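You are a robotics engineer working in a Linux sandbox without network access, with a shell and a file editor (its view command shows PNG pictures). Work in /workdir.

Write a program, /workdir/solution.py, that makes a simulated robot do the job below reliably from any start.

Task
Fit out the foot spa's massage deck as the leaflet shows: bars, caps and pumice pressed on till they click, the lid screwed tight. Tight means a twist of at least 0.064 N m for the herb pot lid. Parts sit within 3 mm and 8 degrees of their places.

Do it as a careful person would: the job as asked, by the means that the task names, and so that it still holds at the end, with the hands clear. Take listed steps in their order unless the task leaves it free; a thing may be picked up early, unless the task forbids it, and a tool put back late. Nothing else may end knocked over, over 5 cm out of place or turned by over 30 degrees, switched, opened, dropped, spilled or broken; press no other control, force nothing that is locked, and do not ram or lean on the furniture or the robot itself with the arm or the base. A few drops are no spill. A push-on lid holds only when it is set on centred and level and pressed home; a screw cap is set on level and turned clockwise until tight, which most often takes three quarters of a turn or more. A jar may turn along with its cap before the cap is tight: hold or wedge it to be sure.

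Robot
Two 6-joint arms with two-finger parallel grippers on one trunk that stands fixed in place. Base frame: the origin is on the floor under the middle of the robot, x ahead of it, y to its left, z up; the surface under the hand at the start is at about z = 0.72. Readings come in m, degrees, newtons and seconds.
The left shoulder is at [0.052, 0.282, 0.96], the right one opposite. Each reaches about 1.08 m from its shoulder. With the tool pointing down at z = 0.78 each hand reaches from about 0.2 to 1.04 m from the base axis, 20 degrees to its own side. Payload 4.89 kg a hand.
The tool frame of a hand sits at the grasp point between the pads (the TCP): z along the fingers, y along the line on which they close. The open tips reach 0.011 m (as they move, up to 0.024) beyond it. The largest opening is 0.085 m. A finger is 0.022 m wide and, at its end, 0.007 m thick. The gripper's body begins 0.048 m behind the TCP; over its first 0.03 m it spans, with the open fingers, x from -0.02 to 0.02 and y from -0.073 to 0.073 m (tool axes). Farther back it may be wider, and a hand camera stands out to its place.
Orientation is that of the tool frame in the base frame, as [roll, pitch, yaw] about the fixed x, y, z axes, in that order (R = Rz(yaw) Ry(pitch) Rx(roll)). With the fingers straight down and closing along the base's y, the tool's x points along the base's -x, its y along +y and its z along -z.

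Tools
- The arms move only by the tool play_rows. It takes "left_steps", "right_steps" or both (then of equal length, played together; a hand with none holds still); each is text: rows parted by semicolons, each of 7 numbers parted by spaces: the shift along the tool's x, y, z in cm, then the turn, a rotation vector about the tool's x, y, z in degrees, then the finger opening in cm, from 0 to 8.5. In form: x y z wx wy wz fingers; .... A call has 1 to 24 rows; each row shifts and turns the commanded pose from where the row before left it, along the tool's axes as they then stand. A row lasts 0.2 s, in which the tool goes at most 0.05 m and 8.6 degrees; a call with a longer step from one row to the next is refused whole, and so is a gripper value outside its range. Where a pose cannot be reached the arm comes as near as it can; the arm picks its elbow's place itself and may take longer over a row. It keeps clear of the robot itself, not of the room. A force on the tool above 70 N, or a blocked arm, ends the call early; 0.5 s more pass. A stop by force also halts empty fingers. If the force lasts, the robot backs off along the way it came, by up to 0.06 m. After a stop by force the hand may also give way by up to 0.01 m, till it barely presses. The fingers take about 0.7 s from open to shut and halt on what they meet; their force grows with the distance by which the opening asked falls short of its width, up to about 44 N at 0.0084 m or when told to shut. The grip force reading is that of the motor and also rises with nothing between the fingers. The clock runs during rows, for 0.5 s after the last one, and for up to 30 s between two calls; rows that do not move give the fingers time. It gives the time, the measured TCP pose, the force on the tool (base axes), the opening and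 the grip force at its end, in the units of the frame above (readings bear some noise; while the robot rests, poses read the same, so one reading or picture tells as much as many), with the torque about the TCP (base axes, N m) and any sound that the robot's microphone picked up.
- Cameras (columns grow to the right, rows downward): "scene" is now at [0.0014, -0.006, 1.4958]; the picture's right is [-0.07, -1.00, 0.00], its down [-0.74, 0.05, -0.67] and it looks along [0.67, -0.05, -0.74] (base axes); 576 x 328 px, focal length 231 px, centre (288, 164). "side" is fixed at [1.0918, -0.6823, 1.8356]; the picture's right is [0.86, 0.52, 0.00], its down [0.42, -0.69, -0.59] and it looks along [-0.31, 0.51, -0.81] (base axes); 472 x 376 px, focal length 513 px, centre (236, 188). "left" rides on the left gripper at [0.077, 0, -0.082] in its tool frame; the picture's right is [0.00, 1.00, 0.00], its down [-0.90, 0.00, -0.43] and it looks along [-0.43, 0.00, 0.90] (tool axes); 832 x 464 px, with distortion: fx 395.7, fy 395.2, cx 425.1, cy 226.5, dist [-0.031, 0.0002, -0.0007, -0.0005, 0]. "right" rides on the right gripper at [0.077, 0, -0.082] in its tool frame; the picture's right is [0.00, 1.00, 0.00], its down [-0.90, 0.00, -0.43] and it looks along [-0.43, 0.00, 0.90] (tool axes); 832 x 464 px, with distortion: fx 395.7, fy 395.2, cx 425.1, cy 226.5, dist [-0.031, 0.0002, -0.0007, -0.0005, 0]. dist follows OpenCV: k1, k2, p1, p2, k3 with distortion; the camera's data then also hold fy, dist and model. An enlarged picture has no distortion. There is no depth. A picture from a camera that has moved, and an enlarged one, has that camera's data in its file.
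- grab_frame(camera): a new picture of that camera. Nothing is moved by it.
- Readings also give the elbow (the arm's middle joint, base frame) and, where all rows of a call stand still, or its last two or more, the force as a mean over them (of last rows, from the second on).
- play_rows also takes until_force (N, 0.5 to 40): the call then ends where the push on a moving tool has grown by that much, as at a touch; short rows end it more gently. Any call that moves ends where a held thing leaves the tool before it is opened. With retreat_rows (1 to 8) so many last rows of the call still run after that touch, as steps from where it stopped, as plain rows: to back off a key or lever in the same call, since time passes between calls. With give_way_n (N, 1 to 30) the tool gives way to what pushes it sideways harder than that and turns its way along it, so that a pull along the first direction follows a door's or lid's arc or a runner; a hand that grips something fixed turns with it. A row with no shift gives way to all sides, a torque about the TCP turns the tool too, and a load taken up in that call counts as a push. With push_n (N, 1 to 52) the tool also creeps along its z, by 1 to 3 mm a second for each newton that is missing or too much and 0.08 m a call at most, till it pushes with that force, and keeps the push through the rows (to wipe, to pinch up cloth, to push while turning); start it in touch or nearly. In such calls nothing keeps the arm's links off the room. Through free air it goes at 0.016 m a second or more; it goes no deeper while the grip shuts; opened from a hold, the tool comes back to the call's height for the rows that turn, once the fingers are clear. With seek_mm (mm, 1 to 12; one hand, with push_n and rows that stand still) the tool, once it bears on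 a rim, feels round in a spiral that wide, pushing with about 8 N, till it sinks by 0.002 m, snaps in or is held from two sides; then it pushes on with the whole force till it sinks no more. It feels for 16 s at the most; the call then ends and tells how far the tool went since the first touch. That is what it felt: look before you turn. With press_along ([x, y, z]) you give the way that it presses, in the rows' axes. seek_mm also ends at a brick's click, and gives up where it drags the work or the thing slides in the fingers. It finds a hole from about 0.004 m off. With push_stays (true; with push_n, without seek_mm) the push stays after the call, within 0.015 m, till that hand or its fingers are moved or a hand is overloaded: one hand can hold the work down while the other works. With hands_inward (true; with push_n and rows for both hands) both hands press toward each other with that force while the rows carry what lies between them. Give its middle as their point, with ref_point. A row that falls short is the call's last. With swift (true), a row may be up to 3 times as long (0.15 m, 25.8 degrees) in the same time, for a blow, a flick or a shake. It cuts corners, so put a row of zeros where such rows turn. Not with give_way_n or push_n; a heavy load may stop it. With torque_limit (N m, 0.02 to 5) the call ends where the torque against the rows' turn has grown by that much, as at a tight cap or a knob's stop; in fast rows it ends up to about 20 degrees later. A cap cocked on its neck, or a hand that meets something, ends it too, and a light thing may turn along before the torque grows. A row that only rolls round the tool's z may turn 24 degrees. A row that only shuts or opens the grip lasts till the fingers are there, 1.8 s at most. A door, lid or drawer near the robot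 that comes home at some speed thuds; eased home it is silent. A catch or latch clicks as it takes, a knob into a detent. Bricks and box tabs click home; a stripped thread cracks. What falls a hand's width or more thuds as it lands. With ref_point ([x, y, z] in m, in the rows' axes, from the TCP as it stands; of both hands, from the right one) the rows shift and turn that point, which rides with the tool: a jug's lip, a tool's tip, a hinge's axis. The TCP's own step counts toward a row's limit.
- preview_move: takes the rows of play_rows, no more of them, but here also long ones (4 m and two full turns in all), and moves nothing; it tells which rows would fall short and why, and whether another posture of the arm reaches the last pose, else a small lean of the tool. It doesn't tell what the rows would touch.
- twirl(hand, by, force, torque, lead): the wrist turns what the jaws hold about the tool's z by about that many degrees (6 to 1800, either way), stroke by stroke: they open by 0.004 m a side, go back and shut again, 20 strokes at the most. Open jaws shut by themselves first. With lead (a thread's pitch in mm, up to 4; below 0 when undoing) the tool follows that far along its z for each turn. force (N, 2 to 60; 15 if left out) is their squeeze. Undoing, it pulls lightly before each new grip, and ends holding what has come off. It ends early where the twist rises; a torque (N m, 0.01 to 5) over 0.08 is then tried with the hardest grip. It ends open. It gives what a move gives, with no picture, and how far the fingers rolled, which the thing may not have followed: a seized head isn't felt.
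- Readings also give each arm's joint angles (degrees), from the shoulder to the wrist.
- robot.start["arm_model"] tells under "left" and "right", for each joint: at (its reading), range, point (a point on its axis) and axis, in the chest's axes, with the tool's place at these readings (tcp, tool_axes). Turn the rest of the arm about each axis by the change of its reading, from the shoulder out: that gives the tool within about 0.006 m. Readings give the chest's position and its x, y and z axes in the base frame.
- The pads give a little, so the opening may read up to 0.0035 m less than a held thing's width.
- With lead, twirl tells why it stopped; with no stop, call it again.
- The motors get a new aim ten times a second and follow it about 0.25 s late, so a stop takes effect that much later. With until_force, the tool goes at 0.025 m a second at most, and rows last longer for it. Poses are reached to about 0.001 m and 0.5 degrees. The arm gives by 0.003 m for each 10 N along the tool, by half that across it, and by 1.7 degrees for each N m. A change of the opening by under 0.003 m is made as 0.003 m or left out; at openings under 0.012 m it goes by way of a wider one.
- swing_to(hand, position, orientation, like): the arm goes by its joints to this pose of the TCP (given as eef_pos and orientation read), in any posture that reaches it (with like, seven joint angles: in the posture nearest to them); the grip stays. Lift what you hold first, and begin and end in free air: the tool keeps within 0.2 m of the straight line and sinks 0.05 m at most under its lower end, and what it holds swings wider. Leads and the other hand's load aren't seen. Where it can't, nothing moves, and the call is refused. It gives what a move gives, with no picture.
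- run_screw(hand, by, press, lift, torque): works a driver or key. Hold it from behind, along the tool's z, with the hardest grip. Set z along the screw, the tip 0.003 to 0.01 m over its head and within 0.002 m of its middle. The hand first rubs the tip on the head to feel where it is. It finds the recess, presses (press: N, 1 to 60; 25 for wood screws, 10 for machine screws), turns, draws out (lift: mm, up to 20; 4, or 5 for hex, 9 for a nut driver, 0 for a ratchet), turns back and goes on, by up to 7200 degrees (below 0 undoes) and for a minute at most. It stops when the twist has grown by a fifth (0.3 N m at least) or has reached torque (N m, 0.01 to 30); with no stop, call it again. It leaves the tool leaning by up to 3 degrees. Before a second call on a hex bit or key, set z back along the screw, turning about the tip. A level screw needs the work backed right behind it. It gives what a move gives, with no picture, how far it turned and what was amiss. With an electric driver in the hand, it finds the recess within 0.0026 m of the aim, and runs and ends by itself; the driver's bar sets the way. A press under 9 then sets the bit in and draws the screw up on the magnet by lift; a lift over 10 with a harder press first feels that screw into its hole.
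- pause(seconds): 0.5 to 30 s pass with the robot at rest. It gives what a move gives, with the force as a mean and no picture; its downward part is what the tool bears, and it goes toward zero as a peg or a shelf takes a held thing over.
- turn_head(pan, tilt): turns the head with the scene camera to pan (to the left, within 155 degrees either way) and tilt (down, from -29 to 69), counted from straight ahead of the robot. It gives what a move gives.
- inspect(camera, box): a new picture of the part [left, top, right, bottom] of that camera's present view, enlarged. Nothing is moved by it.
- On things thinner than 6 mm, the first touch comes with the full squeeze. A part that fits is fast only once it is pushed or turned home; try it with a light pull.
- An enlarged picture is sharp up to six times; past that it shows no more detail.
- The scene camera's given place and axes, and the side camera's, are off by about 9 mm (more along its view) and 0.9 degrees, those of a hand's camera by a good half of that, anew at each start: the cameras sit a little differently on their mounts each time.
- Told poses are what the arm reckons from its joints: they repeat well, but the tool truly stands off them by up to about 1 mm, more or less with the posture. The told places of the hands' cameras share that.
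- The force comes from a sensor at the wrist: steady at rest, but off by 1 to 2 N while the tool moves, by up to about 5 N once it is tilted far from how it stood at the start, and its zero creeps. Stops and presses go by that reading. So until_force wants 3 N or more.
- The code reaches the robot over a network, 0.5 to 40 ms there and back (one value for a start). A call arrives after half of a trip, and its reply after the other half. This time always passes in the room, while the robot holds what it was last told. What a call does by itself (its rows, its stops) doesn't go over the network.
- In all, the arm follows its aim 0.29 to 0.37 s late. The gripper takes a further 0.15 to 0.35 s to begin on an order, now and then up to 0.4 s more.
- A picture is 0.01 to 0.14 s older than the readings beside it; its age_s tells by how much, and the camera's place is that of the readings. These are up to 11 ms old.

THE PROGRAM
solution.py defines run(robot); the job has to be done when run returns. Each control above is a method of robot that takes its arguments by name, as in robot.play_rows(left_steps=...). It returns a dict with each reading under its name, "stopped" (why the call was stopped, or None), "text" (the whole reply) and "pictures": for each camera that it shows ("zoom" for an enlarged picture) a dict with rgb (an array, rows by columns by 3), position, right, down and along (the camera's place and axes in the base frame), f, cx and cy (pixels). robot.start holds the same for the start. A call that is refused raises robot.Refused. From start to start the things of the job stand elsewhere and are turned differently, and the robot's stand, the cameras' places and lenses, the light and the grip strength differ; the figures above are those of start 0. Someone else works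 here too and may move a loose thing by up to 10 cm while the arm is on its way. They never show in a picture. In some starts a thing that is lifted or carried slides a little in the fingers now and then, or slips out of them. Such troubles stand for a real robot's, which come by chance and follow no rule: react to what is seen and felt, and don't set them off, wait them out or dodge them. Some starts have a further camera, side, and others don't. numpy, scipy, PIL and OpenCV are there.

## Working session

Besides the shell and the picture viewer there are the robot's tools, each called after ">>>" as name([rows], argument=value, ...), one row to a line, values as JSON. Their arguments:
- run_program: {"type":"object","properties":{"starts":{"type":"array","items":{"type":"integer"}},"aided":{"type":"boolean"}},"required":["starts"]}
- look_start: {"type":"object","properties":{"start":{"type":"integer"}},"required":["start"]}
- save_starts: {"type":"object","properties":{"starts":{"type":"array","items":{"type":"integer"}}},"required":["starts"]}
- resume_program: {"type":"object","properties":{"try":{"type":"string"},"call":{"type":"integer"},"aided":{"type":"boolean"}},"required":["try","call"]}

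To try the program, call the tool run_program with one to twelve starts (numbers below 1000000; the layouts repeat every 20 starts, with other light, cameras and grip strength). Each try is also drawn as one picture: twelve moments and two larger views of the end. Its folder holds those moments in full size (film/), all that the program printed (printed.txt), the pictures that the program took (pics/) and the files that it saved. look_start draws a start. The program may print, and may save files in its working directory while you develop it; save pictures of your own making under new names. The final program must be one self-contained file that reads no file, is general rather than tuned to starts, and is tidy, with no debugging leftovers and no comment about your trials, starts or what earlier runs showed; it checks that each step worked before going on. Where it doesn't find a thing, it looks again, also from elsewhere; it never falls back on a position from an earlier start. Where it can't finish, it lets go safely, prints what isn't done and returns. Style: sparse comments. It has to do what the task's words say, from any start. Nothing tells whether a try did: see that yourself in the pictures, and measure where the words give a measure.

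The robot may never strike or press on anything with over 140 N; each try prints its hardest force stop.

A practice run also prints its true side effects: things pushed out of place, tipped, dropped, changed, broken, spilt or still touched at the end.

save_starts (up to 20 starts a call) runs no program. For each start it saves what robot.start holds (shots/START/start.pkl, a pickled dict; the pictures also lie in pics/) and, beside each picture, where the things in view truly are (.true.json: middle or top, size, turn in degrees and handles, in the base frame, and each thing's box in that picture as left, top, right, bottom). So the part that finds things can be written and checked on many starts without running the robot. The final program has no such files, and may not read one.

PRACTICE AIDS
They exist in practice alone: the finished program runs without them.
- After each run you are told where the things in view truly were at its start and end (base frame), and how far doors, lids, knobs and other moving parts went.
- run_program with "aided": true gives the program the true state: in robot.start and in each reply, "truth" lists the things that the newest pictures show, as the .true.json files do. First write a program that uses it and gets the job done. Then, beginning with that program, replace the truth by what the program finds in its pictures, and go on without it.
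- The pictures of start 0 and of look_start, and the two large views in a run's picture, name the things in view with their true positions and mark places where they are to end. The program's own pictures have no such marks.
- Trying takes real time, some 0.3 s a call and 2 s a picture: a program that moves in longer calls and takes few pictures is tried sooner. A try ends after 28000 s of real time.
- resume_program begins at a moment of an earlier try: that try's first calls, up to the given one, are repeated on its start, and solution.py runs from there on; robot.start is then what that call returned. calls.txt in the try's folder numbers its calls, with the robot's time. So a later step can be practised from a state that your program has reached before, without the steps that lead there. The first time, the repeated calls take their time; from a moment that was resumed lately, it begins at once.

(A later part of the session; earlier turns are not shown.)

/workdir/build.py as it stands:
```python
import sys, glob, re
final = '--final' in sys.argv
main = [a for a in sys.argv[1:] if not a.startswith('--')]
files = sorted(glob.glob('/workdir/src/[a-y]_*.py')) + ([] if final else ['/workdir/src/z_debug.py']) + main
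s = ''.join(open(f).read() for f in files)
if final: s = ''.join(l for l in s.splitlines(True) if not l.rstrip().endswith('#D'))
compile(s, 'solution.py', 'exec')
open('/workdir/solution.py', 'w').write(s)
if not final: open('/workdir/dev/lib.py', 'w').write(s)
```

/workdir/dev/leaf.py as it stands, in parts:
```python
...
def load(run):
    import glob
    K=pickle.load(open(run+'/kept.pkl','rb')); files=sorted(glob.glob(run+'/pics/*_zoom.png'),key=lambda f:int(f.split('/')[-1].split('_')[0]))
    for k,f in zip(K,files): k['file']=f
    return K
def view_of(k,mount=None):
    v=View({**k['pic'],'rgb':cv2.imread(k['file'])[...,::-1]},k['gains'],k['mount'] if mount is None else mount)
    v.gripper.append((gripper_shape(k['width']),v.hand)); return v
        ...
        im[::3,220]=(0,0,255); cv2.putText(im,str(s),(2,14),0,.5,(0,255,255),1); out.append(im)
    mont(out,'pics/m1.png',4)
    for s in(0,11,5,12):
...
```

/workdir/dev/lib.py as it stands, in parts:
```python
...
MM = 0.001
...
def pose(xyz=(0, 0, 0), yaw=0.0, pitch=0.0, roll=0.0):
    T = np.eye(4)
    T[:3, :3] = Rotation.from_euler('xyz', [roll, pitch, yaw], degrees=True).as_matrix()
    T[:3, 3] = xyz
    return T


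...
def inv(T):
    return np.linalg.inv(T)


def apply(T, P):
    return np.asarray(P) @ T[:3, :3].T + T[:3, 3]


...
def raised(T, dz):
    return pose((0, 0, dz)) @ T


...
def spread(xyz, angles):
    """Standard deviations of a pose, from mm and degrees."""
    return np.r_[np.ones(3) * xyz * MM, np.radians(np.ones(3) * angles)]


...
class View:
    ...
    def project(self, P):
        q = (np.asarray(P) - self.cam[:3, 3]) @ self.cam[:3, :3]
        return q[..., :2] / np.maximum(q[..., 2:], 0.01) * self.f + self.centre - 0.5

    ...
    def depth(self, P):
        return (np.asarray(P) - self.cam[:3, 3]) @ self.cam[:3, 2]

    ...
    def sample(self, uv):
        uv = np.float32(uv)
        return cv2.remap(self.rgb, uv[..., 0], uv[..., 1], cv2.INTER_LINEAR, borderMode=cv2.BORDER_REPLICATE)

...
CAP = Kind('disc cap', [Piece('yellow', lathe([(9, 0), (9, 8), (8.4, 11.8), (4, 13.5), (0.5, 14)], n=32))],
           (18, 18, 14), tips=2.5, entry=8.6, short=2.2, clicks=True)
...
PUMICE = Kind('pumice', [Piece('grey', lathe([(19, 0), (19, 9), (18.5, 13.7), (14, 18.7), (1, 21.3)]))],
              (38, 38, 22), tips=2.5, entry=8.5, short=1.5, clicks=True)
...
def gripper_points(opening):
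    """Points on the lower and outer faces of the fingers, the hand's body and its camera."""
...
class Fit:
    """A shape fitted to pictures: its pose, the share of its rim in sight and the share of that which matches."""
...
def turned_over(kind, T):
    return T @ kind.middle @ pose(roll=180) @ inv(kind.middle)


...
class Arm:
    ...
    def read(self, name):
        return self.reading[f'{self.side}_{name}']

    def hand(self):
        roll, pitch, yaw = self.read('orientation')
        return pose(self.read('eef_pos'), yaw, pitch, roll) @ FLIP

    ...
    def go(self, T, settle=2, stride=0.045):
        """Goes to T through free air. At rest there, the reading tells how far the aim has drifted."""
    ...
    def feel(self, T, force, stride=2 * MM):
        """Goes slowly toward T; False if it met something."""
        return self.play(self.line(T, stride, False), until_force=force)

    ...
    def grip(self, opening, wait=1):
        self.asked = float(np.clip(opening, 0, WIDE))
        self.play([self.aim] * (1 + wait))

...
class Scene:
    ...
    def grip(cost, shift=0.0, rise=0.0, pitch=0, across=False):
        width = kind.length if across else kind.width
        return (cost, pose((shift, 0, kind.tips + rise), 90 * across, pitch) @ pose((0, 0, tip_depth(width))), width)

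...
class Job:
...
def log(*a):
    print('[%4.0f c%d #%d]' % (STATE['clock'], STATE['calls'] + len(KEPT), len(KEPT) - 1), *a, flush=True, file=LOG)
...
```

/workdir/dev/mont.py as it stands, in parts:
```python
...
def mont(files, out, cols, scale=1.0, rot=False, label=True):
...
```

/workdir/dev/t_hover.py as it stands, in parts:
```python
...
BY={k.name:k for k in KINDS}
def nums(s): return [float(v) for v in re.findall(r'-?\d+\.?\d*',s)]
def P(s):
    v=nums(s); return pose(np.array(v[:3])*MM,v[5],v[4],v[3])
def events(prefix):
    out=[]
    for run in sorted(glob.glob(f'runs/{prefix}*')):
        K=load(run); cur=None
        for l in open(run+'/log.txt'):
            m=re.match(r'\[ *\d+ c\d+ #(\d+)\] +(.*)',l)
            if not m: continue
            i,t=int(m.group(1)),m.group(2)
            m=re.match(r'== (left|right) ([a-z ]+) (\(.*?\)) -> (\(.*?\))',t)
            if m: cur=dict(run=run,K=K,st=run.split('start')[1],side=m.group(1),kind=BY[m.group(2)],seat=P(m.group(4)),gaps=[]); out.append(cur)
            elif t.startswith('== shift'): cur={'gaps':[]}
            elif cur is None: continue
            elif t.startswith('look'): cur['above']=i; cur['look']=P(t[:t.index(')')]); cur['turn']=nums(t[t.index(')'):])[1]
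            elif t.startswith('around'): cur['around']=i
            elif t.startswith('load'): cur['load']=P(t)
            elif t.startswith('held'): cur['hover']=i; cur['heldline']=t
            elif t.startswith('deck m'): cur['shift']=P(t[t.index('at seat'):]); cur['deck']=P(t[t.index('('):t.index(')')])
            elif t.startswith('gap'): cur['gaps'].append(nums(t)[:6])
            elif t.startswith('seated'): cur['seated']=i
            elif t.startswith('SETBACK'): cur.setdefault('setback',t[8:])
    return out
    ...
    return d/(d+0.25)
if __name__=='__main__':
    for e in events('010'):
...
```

View /workdir/runs/012_start2/film.png

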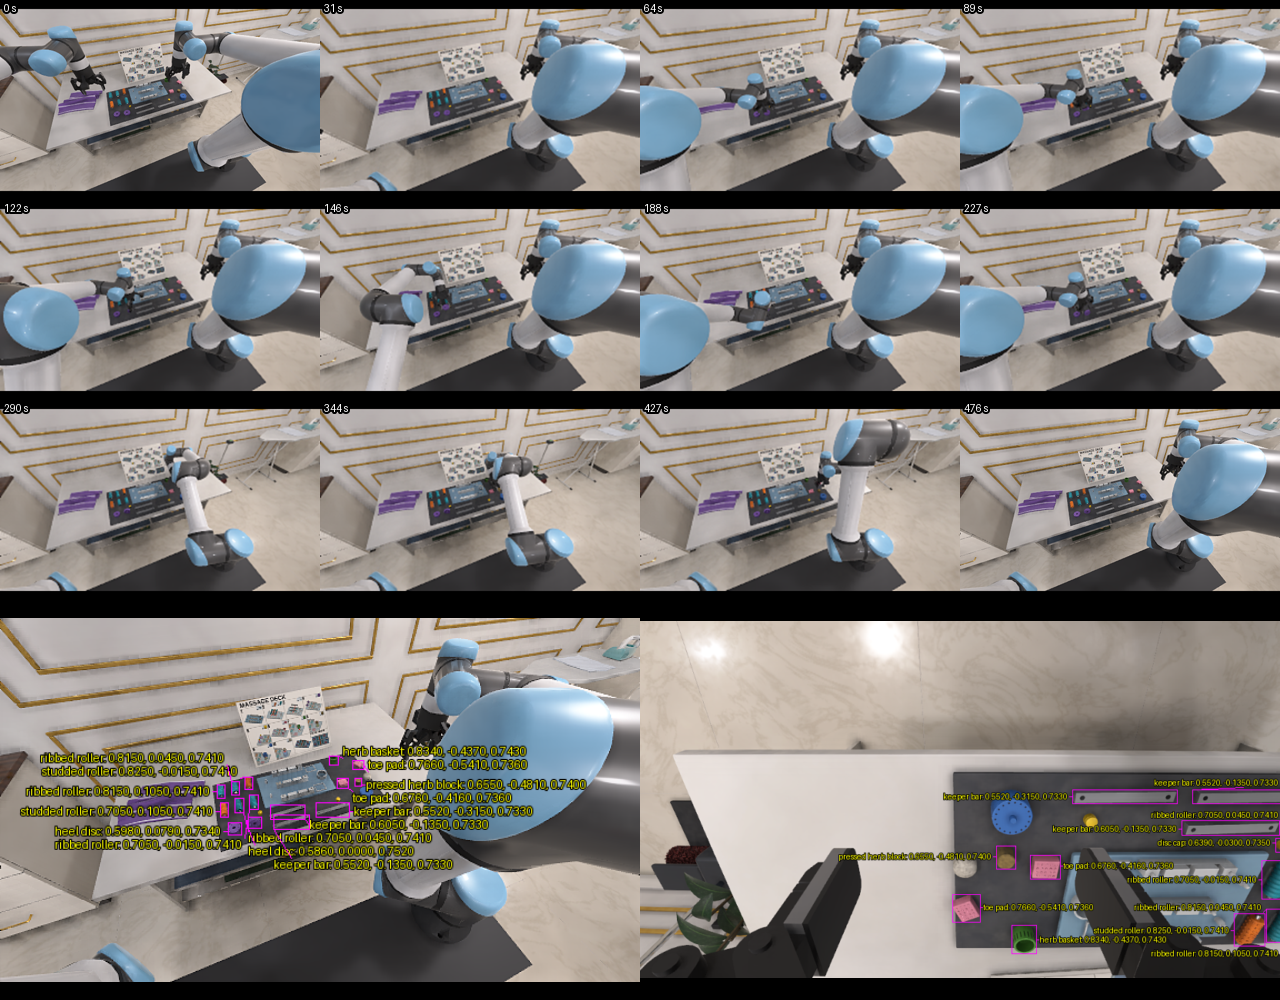

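```bash
cd /workdir; cat > dev/p_env.py <<'EOF'


def run(robot):
    job = Job(robot); arm = job.arms[0]
    arm.go(pose((0.66, -0.50, 0.85)))
    for opening in (0.048, 0.018):
        arm.grip(opening)
        for pitch in (0, 45, 60, 68, 76, -30, -38, -46):
            T = pose((0.66, -0.50, 0.81), 0, pitch)
            arm.go(T); f0, t0 = np.array(arm.read('force')), np.array(arm.read('torque'))
            for k in range(3):
                arm.feel(raised(T, -0.1), 4, 2 * MM)
                z = arm.hand()[2, 3]; model = apply(arm.hand(), gripper_points(opening))
                f, t = np.array(arm.read('force')) - f0, np.array(arm.read('torque')) - t0
                print('open %.0f pitch %d z %.1f model low %.1f' % (opening / MM, pitch, z / MM - 720, model[:, 2].min() / MM - 720), f.round(1), t.round(2))
                if f[2] > 1.5 or model[:, 2].min() < 0.722: break
            arm.go(T, 0)
    arm.go(pose((0.66, -0.50, 0.85)))
EOF
python3 build.py dev/p_env.py; cat > dev/t_exam.py <<'EOF'
import sys; sys.path.insert(0,'dev')
from t_hover import *
def exams(prefix):
    out=[]
    for run in sorted(glob.glob(f'runs/{prefix}*')):
        K=load(run)
        for l in open(run+'/log.txt'):
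            m=re.match(r'\[ *\d+ c\d+ #(\d+)\] examine ([a-z ]+) (\(.*?\)) (\(.*?\)) (m.*?) (\(.*?\))',l)
            if m:
                i=int(m.group(1)); kind=BY[m.group(2)]
                out.append(dict(run=run,K=K,ids=[i-2,i-1,i],kind=kind,about=P(m.group(3))[:3,3],mid=P(m.group(6)),label=None))
            m=re.match(r'.*LABEL [a-z ]+?(true up \[(.*)\]| up)$',l.strip())
            if m: out[-1]['label']=np.array(nums(m.group(2))) if m.group(2) else np.array([0,0,1.])
    return out
def crop(v,p,r,n=110):
    uv=v.project(p); h=r*v.f/v.depth(p); s=np.linspace(-h,h,n)
    return np.uint8(np.clip(v.sample(np.dstack(np.meshgrid(uv[0]+s,uv[1]+s))),0,255))[...,::-1].copy()
if __name__=='__main__':
    ims=[]
    for j,e in enumerate(exams(sys.argv[1])):
        row=[crop(view_of(e['K'][i]),e['mid'][:3,3],e['kind'].length*.75) for i in e['ids']]
        row=np.hstack(row); cv2.putText(row,'%d %s'%(j,'' if e['label'] is None else '%.0f'%e['label'][2]),(2,12),0,.45,(0,255,255),1); ims.append(row)
    mont(ims,'pics/m1.png',4)
EOF
python3 dev/t_exam.py 012
```

```text
(no output)
```

>>> run_program(starts=[1])

```text
start 1: the program ran to its end; ended at 209 s after 69 calls; force stops 0; side effects: none; picture: runs/013_start1/film.png
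truly, at the start (base frame, m): ribbed roller middle [0.865, 0.305, 0.741], turned -90.0 degrees; studded roller middle [0.865, 0.185, 0.741], turned -90.0 degrees; ribbed roller middle [0.865, 0.245, 0.741], turned -90.0 degrees; ribbed roller middle [0.772, 0.275, 0.741], turned -93.0 degrees; studded roller middle [0.703, 0.31, 0.741], turned -4.0 degrees; ribbed roller middle [0.755, 0.185, 0.741], turned -90.0 degrees; heel disc middle [0.635, 0.29, 0.734], turned -83.0 degrees; toe pad middle [0.866, -0.239, 0.736], turned 83.0 degrees; heel disc middle [0.635, 0.205, 0.734], turned -89.0 degrees; toe pad middle [0.906, -0.301, 0.736], turned 110.0 degrees; herb basket middle [0.615, -0.252, 0.743], turned 105.0 degrees; pressed herb block middle [0.619, -0.327, 0.74], turned -29.0 degrees; keeper bar middle [0.655, 0.065, 0.733], turned -89.0 degrees; keeper bar middle [0.602, 0.065, 0.733], turned -89.0 degrees; keeper bar middle [0.602, -0.115, 0.733], turned -89.0 degrees; disc cap middle [0.644, -0.047, 0.735], turned -137.0 degrees
truly, at the end (base frame, m): ribbed roller middle [0.865, 0.305, 0.741], turned -90.0 degrees; studded roller middle [0.865, 0.185, 0.741], turned -90.0 degrees; ribbed roller middle [0.865, 0.245, 0.741], turned -90.0 degrees; ribbed roller middle [0.772, 0.275, 0.741], turned -93.0 degrees; studded roller middle [0.703, 0.31, 0.741], turned -4.0 degrees; ribbed roller middle [0.755, 0.185, 0.741], turned -90.0 degrees; heel disc middle [0.635, 0.29, 0.734], turned -83.0 degrees; toe pad middle [0.866, -0.239, 0.736], turned 83.0 degrees; heel disc middle [0.635, 0.205, 0.734], turned -89.0 degrees; toe pad middle [0.906, -0.301, 0.736], turned 110.0 degrees; herb basket middle [0.615, -0.252, 0.743], turned 105.0 degrees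; pressed herb block middle [0.619, -0.327, 0.74], turned -29.0 degrees; keeper bar middle [0.655, 0.065, 0.733], turned -89.0 degrees; keeper bar middle [0.602, 0.065, 0.733], turned -89.0 degrees; keeper bar middle [0.602, -0.115, 0.733], turned -89.0 degrees; disc cap middle [0.644, -0.047, 0.735], turned -137.0 degrees
open 48 pitch 0 z 21.2 model low 0.2 [-0.1  0.   0.3] [ 0.01 -0.05  0.  ]
open 48 pitch 45 z 23.3 model low 0.6 [-0.9  0.   1.1] [ 0.03 -0.06  0.  ]
open 48 pitch 60 z 20.2 model low 0.2 [-0.1  0.2  1.3] [ 0.03 -0.05  0.  ]
open 48 pitch 68 z 18.3 model low 0.2 [ 0.  -0.1  0.9] [ 0.   -0.05 -0.01]
open 48 pitch 76 z 30.9 model low 4.7 [ 0.1  0.4 -0.4] [-0.02  0.04  0.06]
open 48 pitch 76 z 30.6 model low 4.6 [-0.8  0.1  2.1] [ 0.02 -0.17  0.03]
open 48 pitch -30 z 24.0 model low 0.2 [ 0.4 -0.1  0.4] [0.01 0.01 0.02]
open 48 pitch -38 z 23.8 model low 0.4 [-0.2  0.2  1.1] [-0.01  0.03 -0.02]
open 48 pitch -46 z 22.9 model low -6.4 [ 0.5 -0.4  0.8] [0.03 0.06 0.09]
open 18 pitch 0 z 24.5 model low 0.7 [0.3 0.  0.5] [0.   0.08 0.01]
open 18 pitch 45 z 24.9 model low 0.4 [0.6 0.3 1.1] [-0.01  0.    0.03]
open 18 pitch 60 z 21.8 model low 0.4 [-0.1 -0.5  1.4] [ 0.03 -0.08 -0.03]
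open 18 pitch 68 z 19.5 model low 0.4 [ 0.1 -0.2  0.8] [ 0.    0.   -0.02]
open 18 pitch 76 z 31.1 model low 4.7 [-0.1  0.7  2.5] [-0.04 -0.22  0.08]
open 18 pitch -30 z 26.6 model low 0.5 [ 1.2 -0.5  0.9] [0.08 0.09 0.05]
open 18 pitch -38 z 26.0 model low 0.5 [-0.2  0.2  0.6] [-0.03 -0.03  0.01]
open 18 pitch -46 z 25.0 model low -4.1 [-0.1 -0.2  1.1] [ 0.01 -0.04  0.03]
```

View /workdir/pics/m1.png

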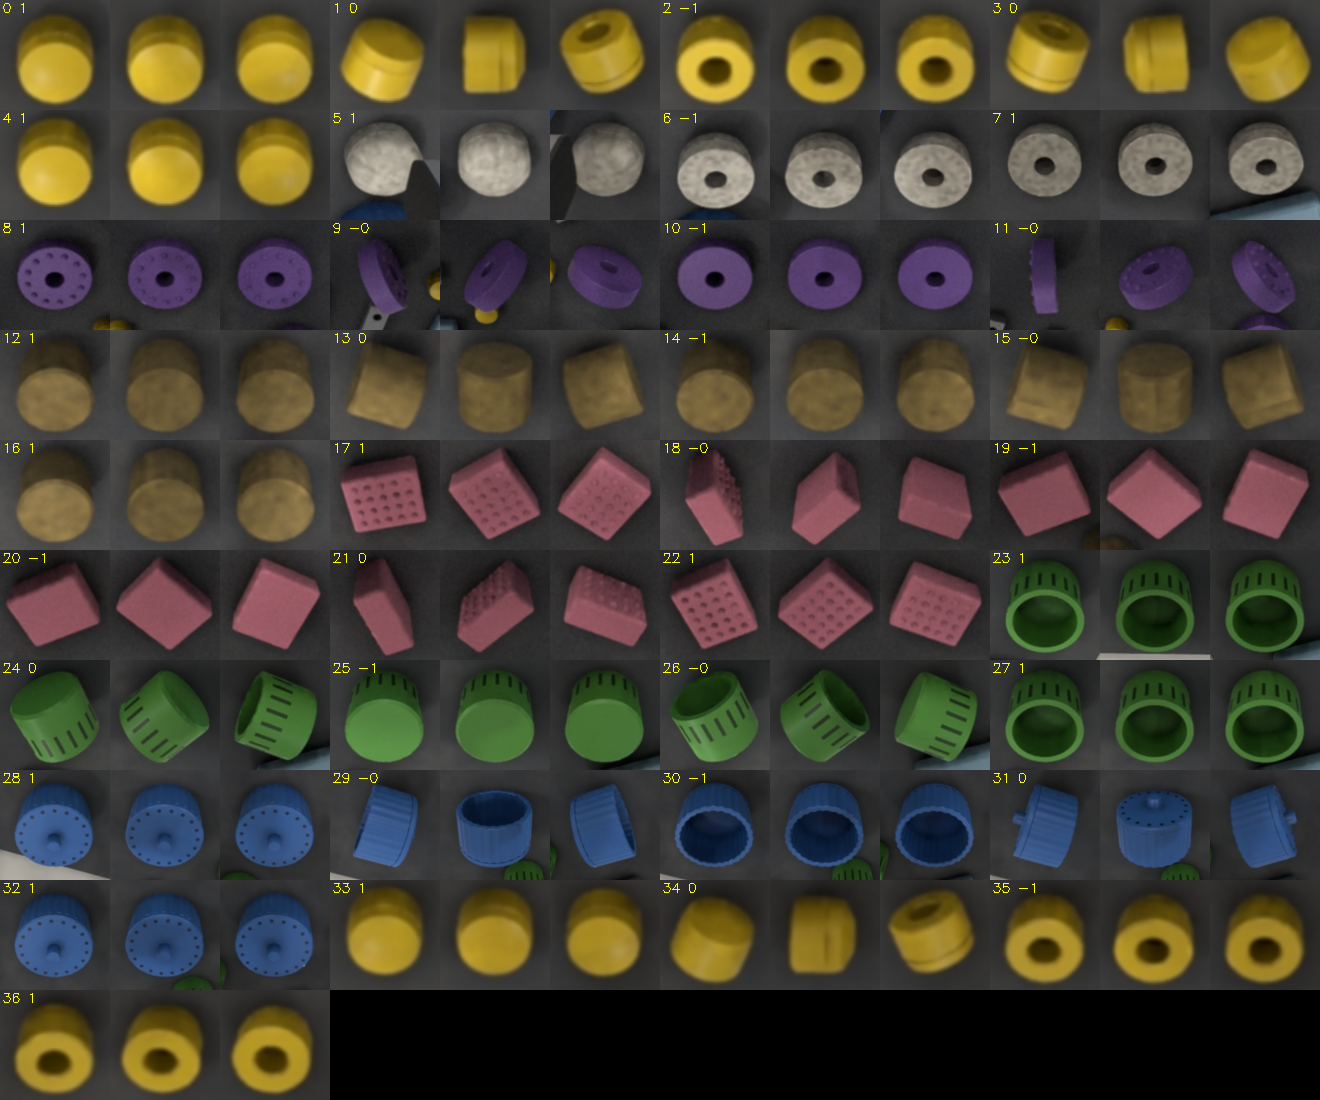

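```bash
cd /workdir; sed -i 's/for opening in (0.048, 0.018)/for opening in (0.038,)/; s/(0, 45, 60, 68, 76, -30, -38, -46)/(-50, -55, -60, -66, 72, 80, 84)/; s/model\[:, 2\].min() < 0.722/k == 1/; s/pose((0.66, -0.50, 0.81), 0, pitch)/pose((0.66, -0.50, 0.82), 0, pitch)/' dev/p_env.py; python3 build.py dev/p_env.py
cat > dev/t_mark.py <<'EOF'
import sys; sys.path.insert(0,'dev')
from t_exam import *
MARK={'disc cap':(0,3.7),'pumice':(0,4.8),'herb basket':(29.5,17),'lid':(0,24.5),'heel disc':(12.5,0),'toe pad':(16.3,0)}
def mark(view,kind,T):
    z,bore=np.array(MARK[kind.name])*MM; R=kind.width/2
    x,y=np.mgrid[-R:R:.5*MM,-R:R:.5*MM]; r=np.hypot(x,y)
    eye=apply(inv(T),view.cam[:3,3])-[0,0,z]; facing=eye[2]/np.linalg.norm(eye)*(1 if z else -1)
    shade=np.log(view.sample(view.project(apply(T,np.dstack([x,y,np.full_like(x,z)])))).max(-1)+8)
    if bore: return facing,np.percentile(shade[(r>bore)&(r<R)],70)-np.percentile(shade[r<bore],30)
    grain=cv2.GaussianBlur(shade,(0,0),1.2)-cv2.GaussianBlur(shade,(0,0),3)
    return facing,np.percentile(np.abs(grain[(r>.45*R)&(r<.85*R)]),85)*10
if __name__=='__main__':
  for j,e in enumerate(exams('012')):
    kind=e['kind']
    if kind.name not in MARK: continue
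    vs=[view_of(e['K'][i]) for i in e['ids']]; T=e['mid']@inv(kind.middle); lab=e['label']*(-1 if j in(7,36) else 1)
    if T[:3,2]@lab<0: T=turned_over(kind,T)
    s=''
    for Q in (T,turned_over(kind,T)):
        f=Fit(vs,kind.shape,Q,spread(10,[25,25,.01 if kind.round else 25]),(),8*MM); f=Fit(vs,kind.shape,f.pose,spread(10,[25,25,.01 if kind.round else 25]),(),3*MM)
        s+=' || m%.2f r%.2f '%(f.match,f.rms)+' '.join('%.2f(%.1f)'%(m,c) for c,m in (mark(v,kind,f.pose) for v in vs) if c>.1)
    print(j,kind.name,'%.0f'%lab[2],s)
  res={}
  for e in events('01[01]'):
    if 'above' in e and e['kind'].name in MARK and not(e['st']=='29' and e['kind'] is CAP):
        v=view_of(e['K'][e['above']]); k=e['kind']; T=e['look']
        Q=T if MARK[k.name][0] else T@pose((0,0,k.height if k is not PUMICE else .016),roll=180)
        res.setdefault(k.name,[]).append(mark(v,k,Q)[1])
  for k,v in res.items(): print(k,np.sort(v).round(2))
EOF
python3 dev/t_mark.py
```

```text
0 disc cap 1  || m1.00 r0.07  || m1.00 r0.14 0.03(0.8) 0.05(0.8) 0.04(0.8)
1 disc cap 0  || m0.99 r0.10 0.56(0.5) || m0.83 r0.16 0.05(0.5)
2 disc cap -1  || m1.00 r0.07 1.11(0.8) 1.09(0.8) 1.05(0.8) || m0.99 r0.12 
3 disc cap 0  || m0.99 r0.10 0.35(0.4) || m0.85 r0.11 0.02(0.6)
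4 disc cap 1  || m0.99 r0.07  || m0.99 r0.13 0.03(0.8) 0.04(0.8) 0.03(0.8)
5 pumice 1  || m0.99 r0.10  || m0.98 r0.20 -0.02(0.7) 0.01(0.7) -0.00(0.7)
6 pumice -1  || m0.99 r0.07 1.21(0.7) 1.11(0.7) 1.39(0.8) || m0.98 r0.16 
7 pumice -1  || m1.00 r0.07 1.33(0.9) 1.61(0.8) 1.40(0.7) || m1.00 r0.15 
8 heel disc 1  || m0.98 r0.11 0.43(0.8) 0.25(0.8) 0.22(0.8) || m0.99 r0.11 
9 heel disc -0  || m0.97 r0.09 0.34(0.3) || m0.96 r0.06 0.12(0.3) 0.11(0.5)
10 heel disc -1  || m1.00 r0.09  || m1.00 r0.09 0.08(0.8) 0.08(0.8) 0.07(0.8)
11 heel disc -0  || m0.94 r0.09 0.29(0.5) 0.35(0.4) || m0.92 r0.12 
17 toe pad 1  || m1.00 r0.07 0.65(0.8) 0.36(0.8) 0.26(0.8) || m1.00 r0.07 
18 toe pad -0  || m0.98 r0.12 0.49(0.2) || m0.98 r0.13 0.09(0.4) 0.09(0.5)
19 toe pad -1  || m0.99 r0.08  || m1.00 r0.08 0.07(0.8) 0.06(0.8) 0.06(0.8)
20 toe pad -1  || m1.00 r0.09  || m1.00 r0.09 0.07(0.8) 0.06(0.8) 0.05(0.9)
21 toe pad 0  || m0.98 r0.11 0.49(0.4) 0.40(0.5) || m0.98 r0.11 0.12(0.2)
22 toe pad 1  || m0.99 r0.07 0.56(0.8) 0.45(0.8) 0.39(0.8) || m0.99 r0.07 
23 herb basket 1  || m0.99 r0.06 0.95(0.8) 0.94(0.8) 1.01(0.8) || m1.00 r0.06 
24 herb basket 0  || m0.98 r0.09 0.61(0.2) || m0.97 r0.14 0.27(0.5) 0.23(0.3)
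25 herb basket -1  || m0.99 r0.11  || m0.99 r0.11 0.07(0.8) 0.08(0.8) 0.00(0.8)
26 herb basket -0  || m0.94 r0.11 0.38(0.5) 0.45(0.3) || m0.96 r0.19 0.27(0.2)
27 herb basket 1  || m0.99 r0.05 0.96(0.8) 0.96(0.8) 1.00(0.8) || m0.99 r0.06 
28 lid 1  || m0.99 r0.15  || m1.00 r0.10 0.03(0.8) 0.14(0.8) 0.09(0.8)
29 lid -0  || m0.95 r0.11 0.69(0.5) 0.37(0.1) || m0.90 r0.13 
30 lid -1  || m1.00 r0.13 0.93(0.7) 0.80(0.8) 0.82(0.8) || m1.00 r0.13 
31 lid 0  || m1.00 r0.10  || m0.95 r0.16 0.17(0.5) 0.19(0.1)
32 lid 1  || m1.00 r0.15  || m1.00 r0.11 0.02(0.8) 0.13(0.8) 0.10(0.8)
33 disc cap 1  || m1.00 r0.10  || m0.99 r0.14 0.00(0.8) 0.02(0.8) -0.01(0.8)
34 disc cap 0  || m1.00 r0.12 0.52(0.4) || m0.88 r0.14 0.05(0.6)
35 disc cap -1  || m1.00 r0.08 1.02(0.8) 1.18(0.8) 1.17(0.8) || m0.99 r0.12 
36 disc cap -1  || m1.00 r0.13 1.09(0.7) 1.04(0.8) 0.98(0.9) || m0.98 r0.16 
heel disc [0.2  0.21 0.21 0.21 0.21 0.21 0.22 0.22 0.22 0.22 0.22 0.23 0.24 0.24 0.24 0.24 0.24 0.24 0.25 0.25 0.25 0.25 0.26 0.29]
disc cap [0.   0.01 0.01 0.01 0.01 0.01 0.01 0.01 0.01 0.02 0.02 0.02 0.02 0.03 0.03 0.03 0.03 0.03 0.03 0.04 0.05 0.05]
toe pad [0.2  0.22 0.23 0.24 0.24 0.24 0.24 0.25 0.25 0.25 0.25 0.25 0.25 0.27 0.27 0.27 0.27 0.29 0.3  0.31 0.32 0.37 0.37 0.38 0.38]
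herb basket [0.83 0.85 0.86 0.87 0.87 0.88 0.88 0.89 0.93 0.96 0.98 0.98]
lid [0.03 0.04 0.04 0.05 0.05 0.06 0.06 0.07 0.1  0.13]
pumice [-0.01  0.    0.01  0.01  0.01  0.01  0.01  0.01  0.02  0.03]
```

>>> run_program(starts=[1])

```text
start 1: the program ran to its end; ended at 110 s after 41 calls; force stops 0; side effects: none; picture: runs/014_start1/film.png
truly, at the start (base frame, m): ribbed roller middle [0.865, 0.305, 0.741], turned -90.0 degrees; studded roller middle [0.865, 0.185, 0.741], turned -90.0 degrees; ribbed roller middle [0.865, 0.245, 0.741], turned -90.0 degrees; ribbed roller middle [0.772, 0.275, 0.741], turned -93.0 degrees; studded roller middle [0.703, 0.31, 0.741], turned -4.0 degrees; ribbed roller middle [0.755, 0.185, 0.741], turned -90.0 degrees; heel disc middle [0.635, 0.29, 0.734], turned -83.0 degrees; toe pad middle [0.866, -0.239, 0.736], turned 83.0 degrees; heel disc middle [0.635, 0.205, 0.734], turned -89.0 degrees; toe pad middle [0.906, -0.301, 0.736], turned 110.0 degrees; herb basket middle [0.615, -0.252, 0.743], turned 105.0 degrees; pressed herb block middle [0.619, -0.327, 0.74], turned -29.0 degrees; keeper bar middle [0.655, 0.065, 0.733], turned -89.0 degrees; keeper bar middle [0.602, 0.065, 0.733], turned -89.0 degrees; keeper bar middle [0.602, -0.115, 0.733], turned -89.0 degrees; disc cap middle [0.644, -0.047, 0.735], turned -137.0 degrees
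truly, at the end (base frame, m): ribbed roller middle [0.865, 0.305, 0.741], turned -90.0 degrees; studded roller middle [0.865, 0.185, 0.741], turned -90.0 degrees; ribbed roller middle [0.865, 0.245, 0.741], turned -90.0 degrees; ribbed roller middle [0.772, 0.275, 0.741], turned -93.0 degrees; studded roller middle [0.703, 0.31, 0.741], turned -4.0 degrees; ribbed roller middle [0.755, 0.185, 0.741], turned -90.0 degrees; heel disc middle [0.635, 0.29, 0.734], turned -83.0 degrees; toe pad middle [0.866, -0.239, 0.736], turned 83.0 degrees; heel disc middle [0.635, 0.205, 0.734], turned -89.0 degrees; toe pad middle [0.906, -0.301, 0.736], turned 110.0 degrees; herb basket middle [0.615, -0.252, 0.743], turned 105.0 degrees; pressed herb block middle [0.619, -0.327, 0.74], turned -29.0 degrees; keeper bar middle [0.655, 0.065, 0.733], turned -89.0 degrees; keeper bar middle [0.602, 0.065, 0.733], turned -89.0 degrees; keeper bar middle [0.602, -0.115, 0.733], turned -89.0 degrees; disc cap middle [0.644, -0.047, 0.735], turned -137.0 degrees
open 38 pitch -50 z 23.3 model low -13.3 [0.7 0.4 0.9] [-0.06  0.01 -0.02]
open 38 pitch -50 z 23.3 model low -13.1 [0.8 0.4 0.9] [-0.06  0.   -0.03]
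open 38 pitch -55 z 22.0 model low -25.1 [0.5 0.  1. ] [-0.02 -0.01  0.03]
open 38 pitch -55 z 22.0 model low -25.1 [ 1.1 -0.1  1.3] [-0.01  0.05  0.05]
open 38 pitch -60 z 33.0 model low -22.5 [-0.1  0.1  0.2] [ 0.    0.03 -0.02]
open 38 pitch -60 z 32.6 model low -22.5 [-0.3  0.   1.1] [-0.01  0.14  0.  ]
open 38 pitch -66 z 45.8 model low -20.9 [-0.1  0.3  0.3] [-0.01  0.05 -0.04]
open 38 pitch -66 z 45.8 model low -20.9 [-1.6  0.1  2.3] [0.03 0.35 0.01]
open 38 pitch 72 z 24.0 model low 5.3 [-1.3  0.4  1.3] [ 0.04 -0.08  0.09]
open 38 pitch 72 z 24.0 model low 5.3 [-0.6  0.6  1.1] [ 0.01 -0.1   0.1 ]
open 38 pitch 80 z 38.2 model low 4.1 [-0.9  0.3  1.4] [-0.01 -0.14  0.03]
open 38 pitch 80 z 38.1 model low 4.1 [ 0.4 -0.2  1.7] [-0.01 -0.21 -0.03]
open 38 pitch 84 z 42.0 model low 4.0 [1.1 0.  1.5] [-0.02 -0.16  0.01]
open 38 pitch 84 z 42.1 model low 4.1 [0.1 0.2 0.3] [-0.01 -0.03  0.02]
```

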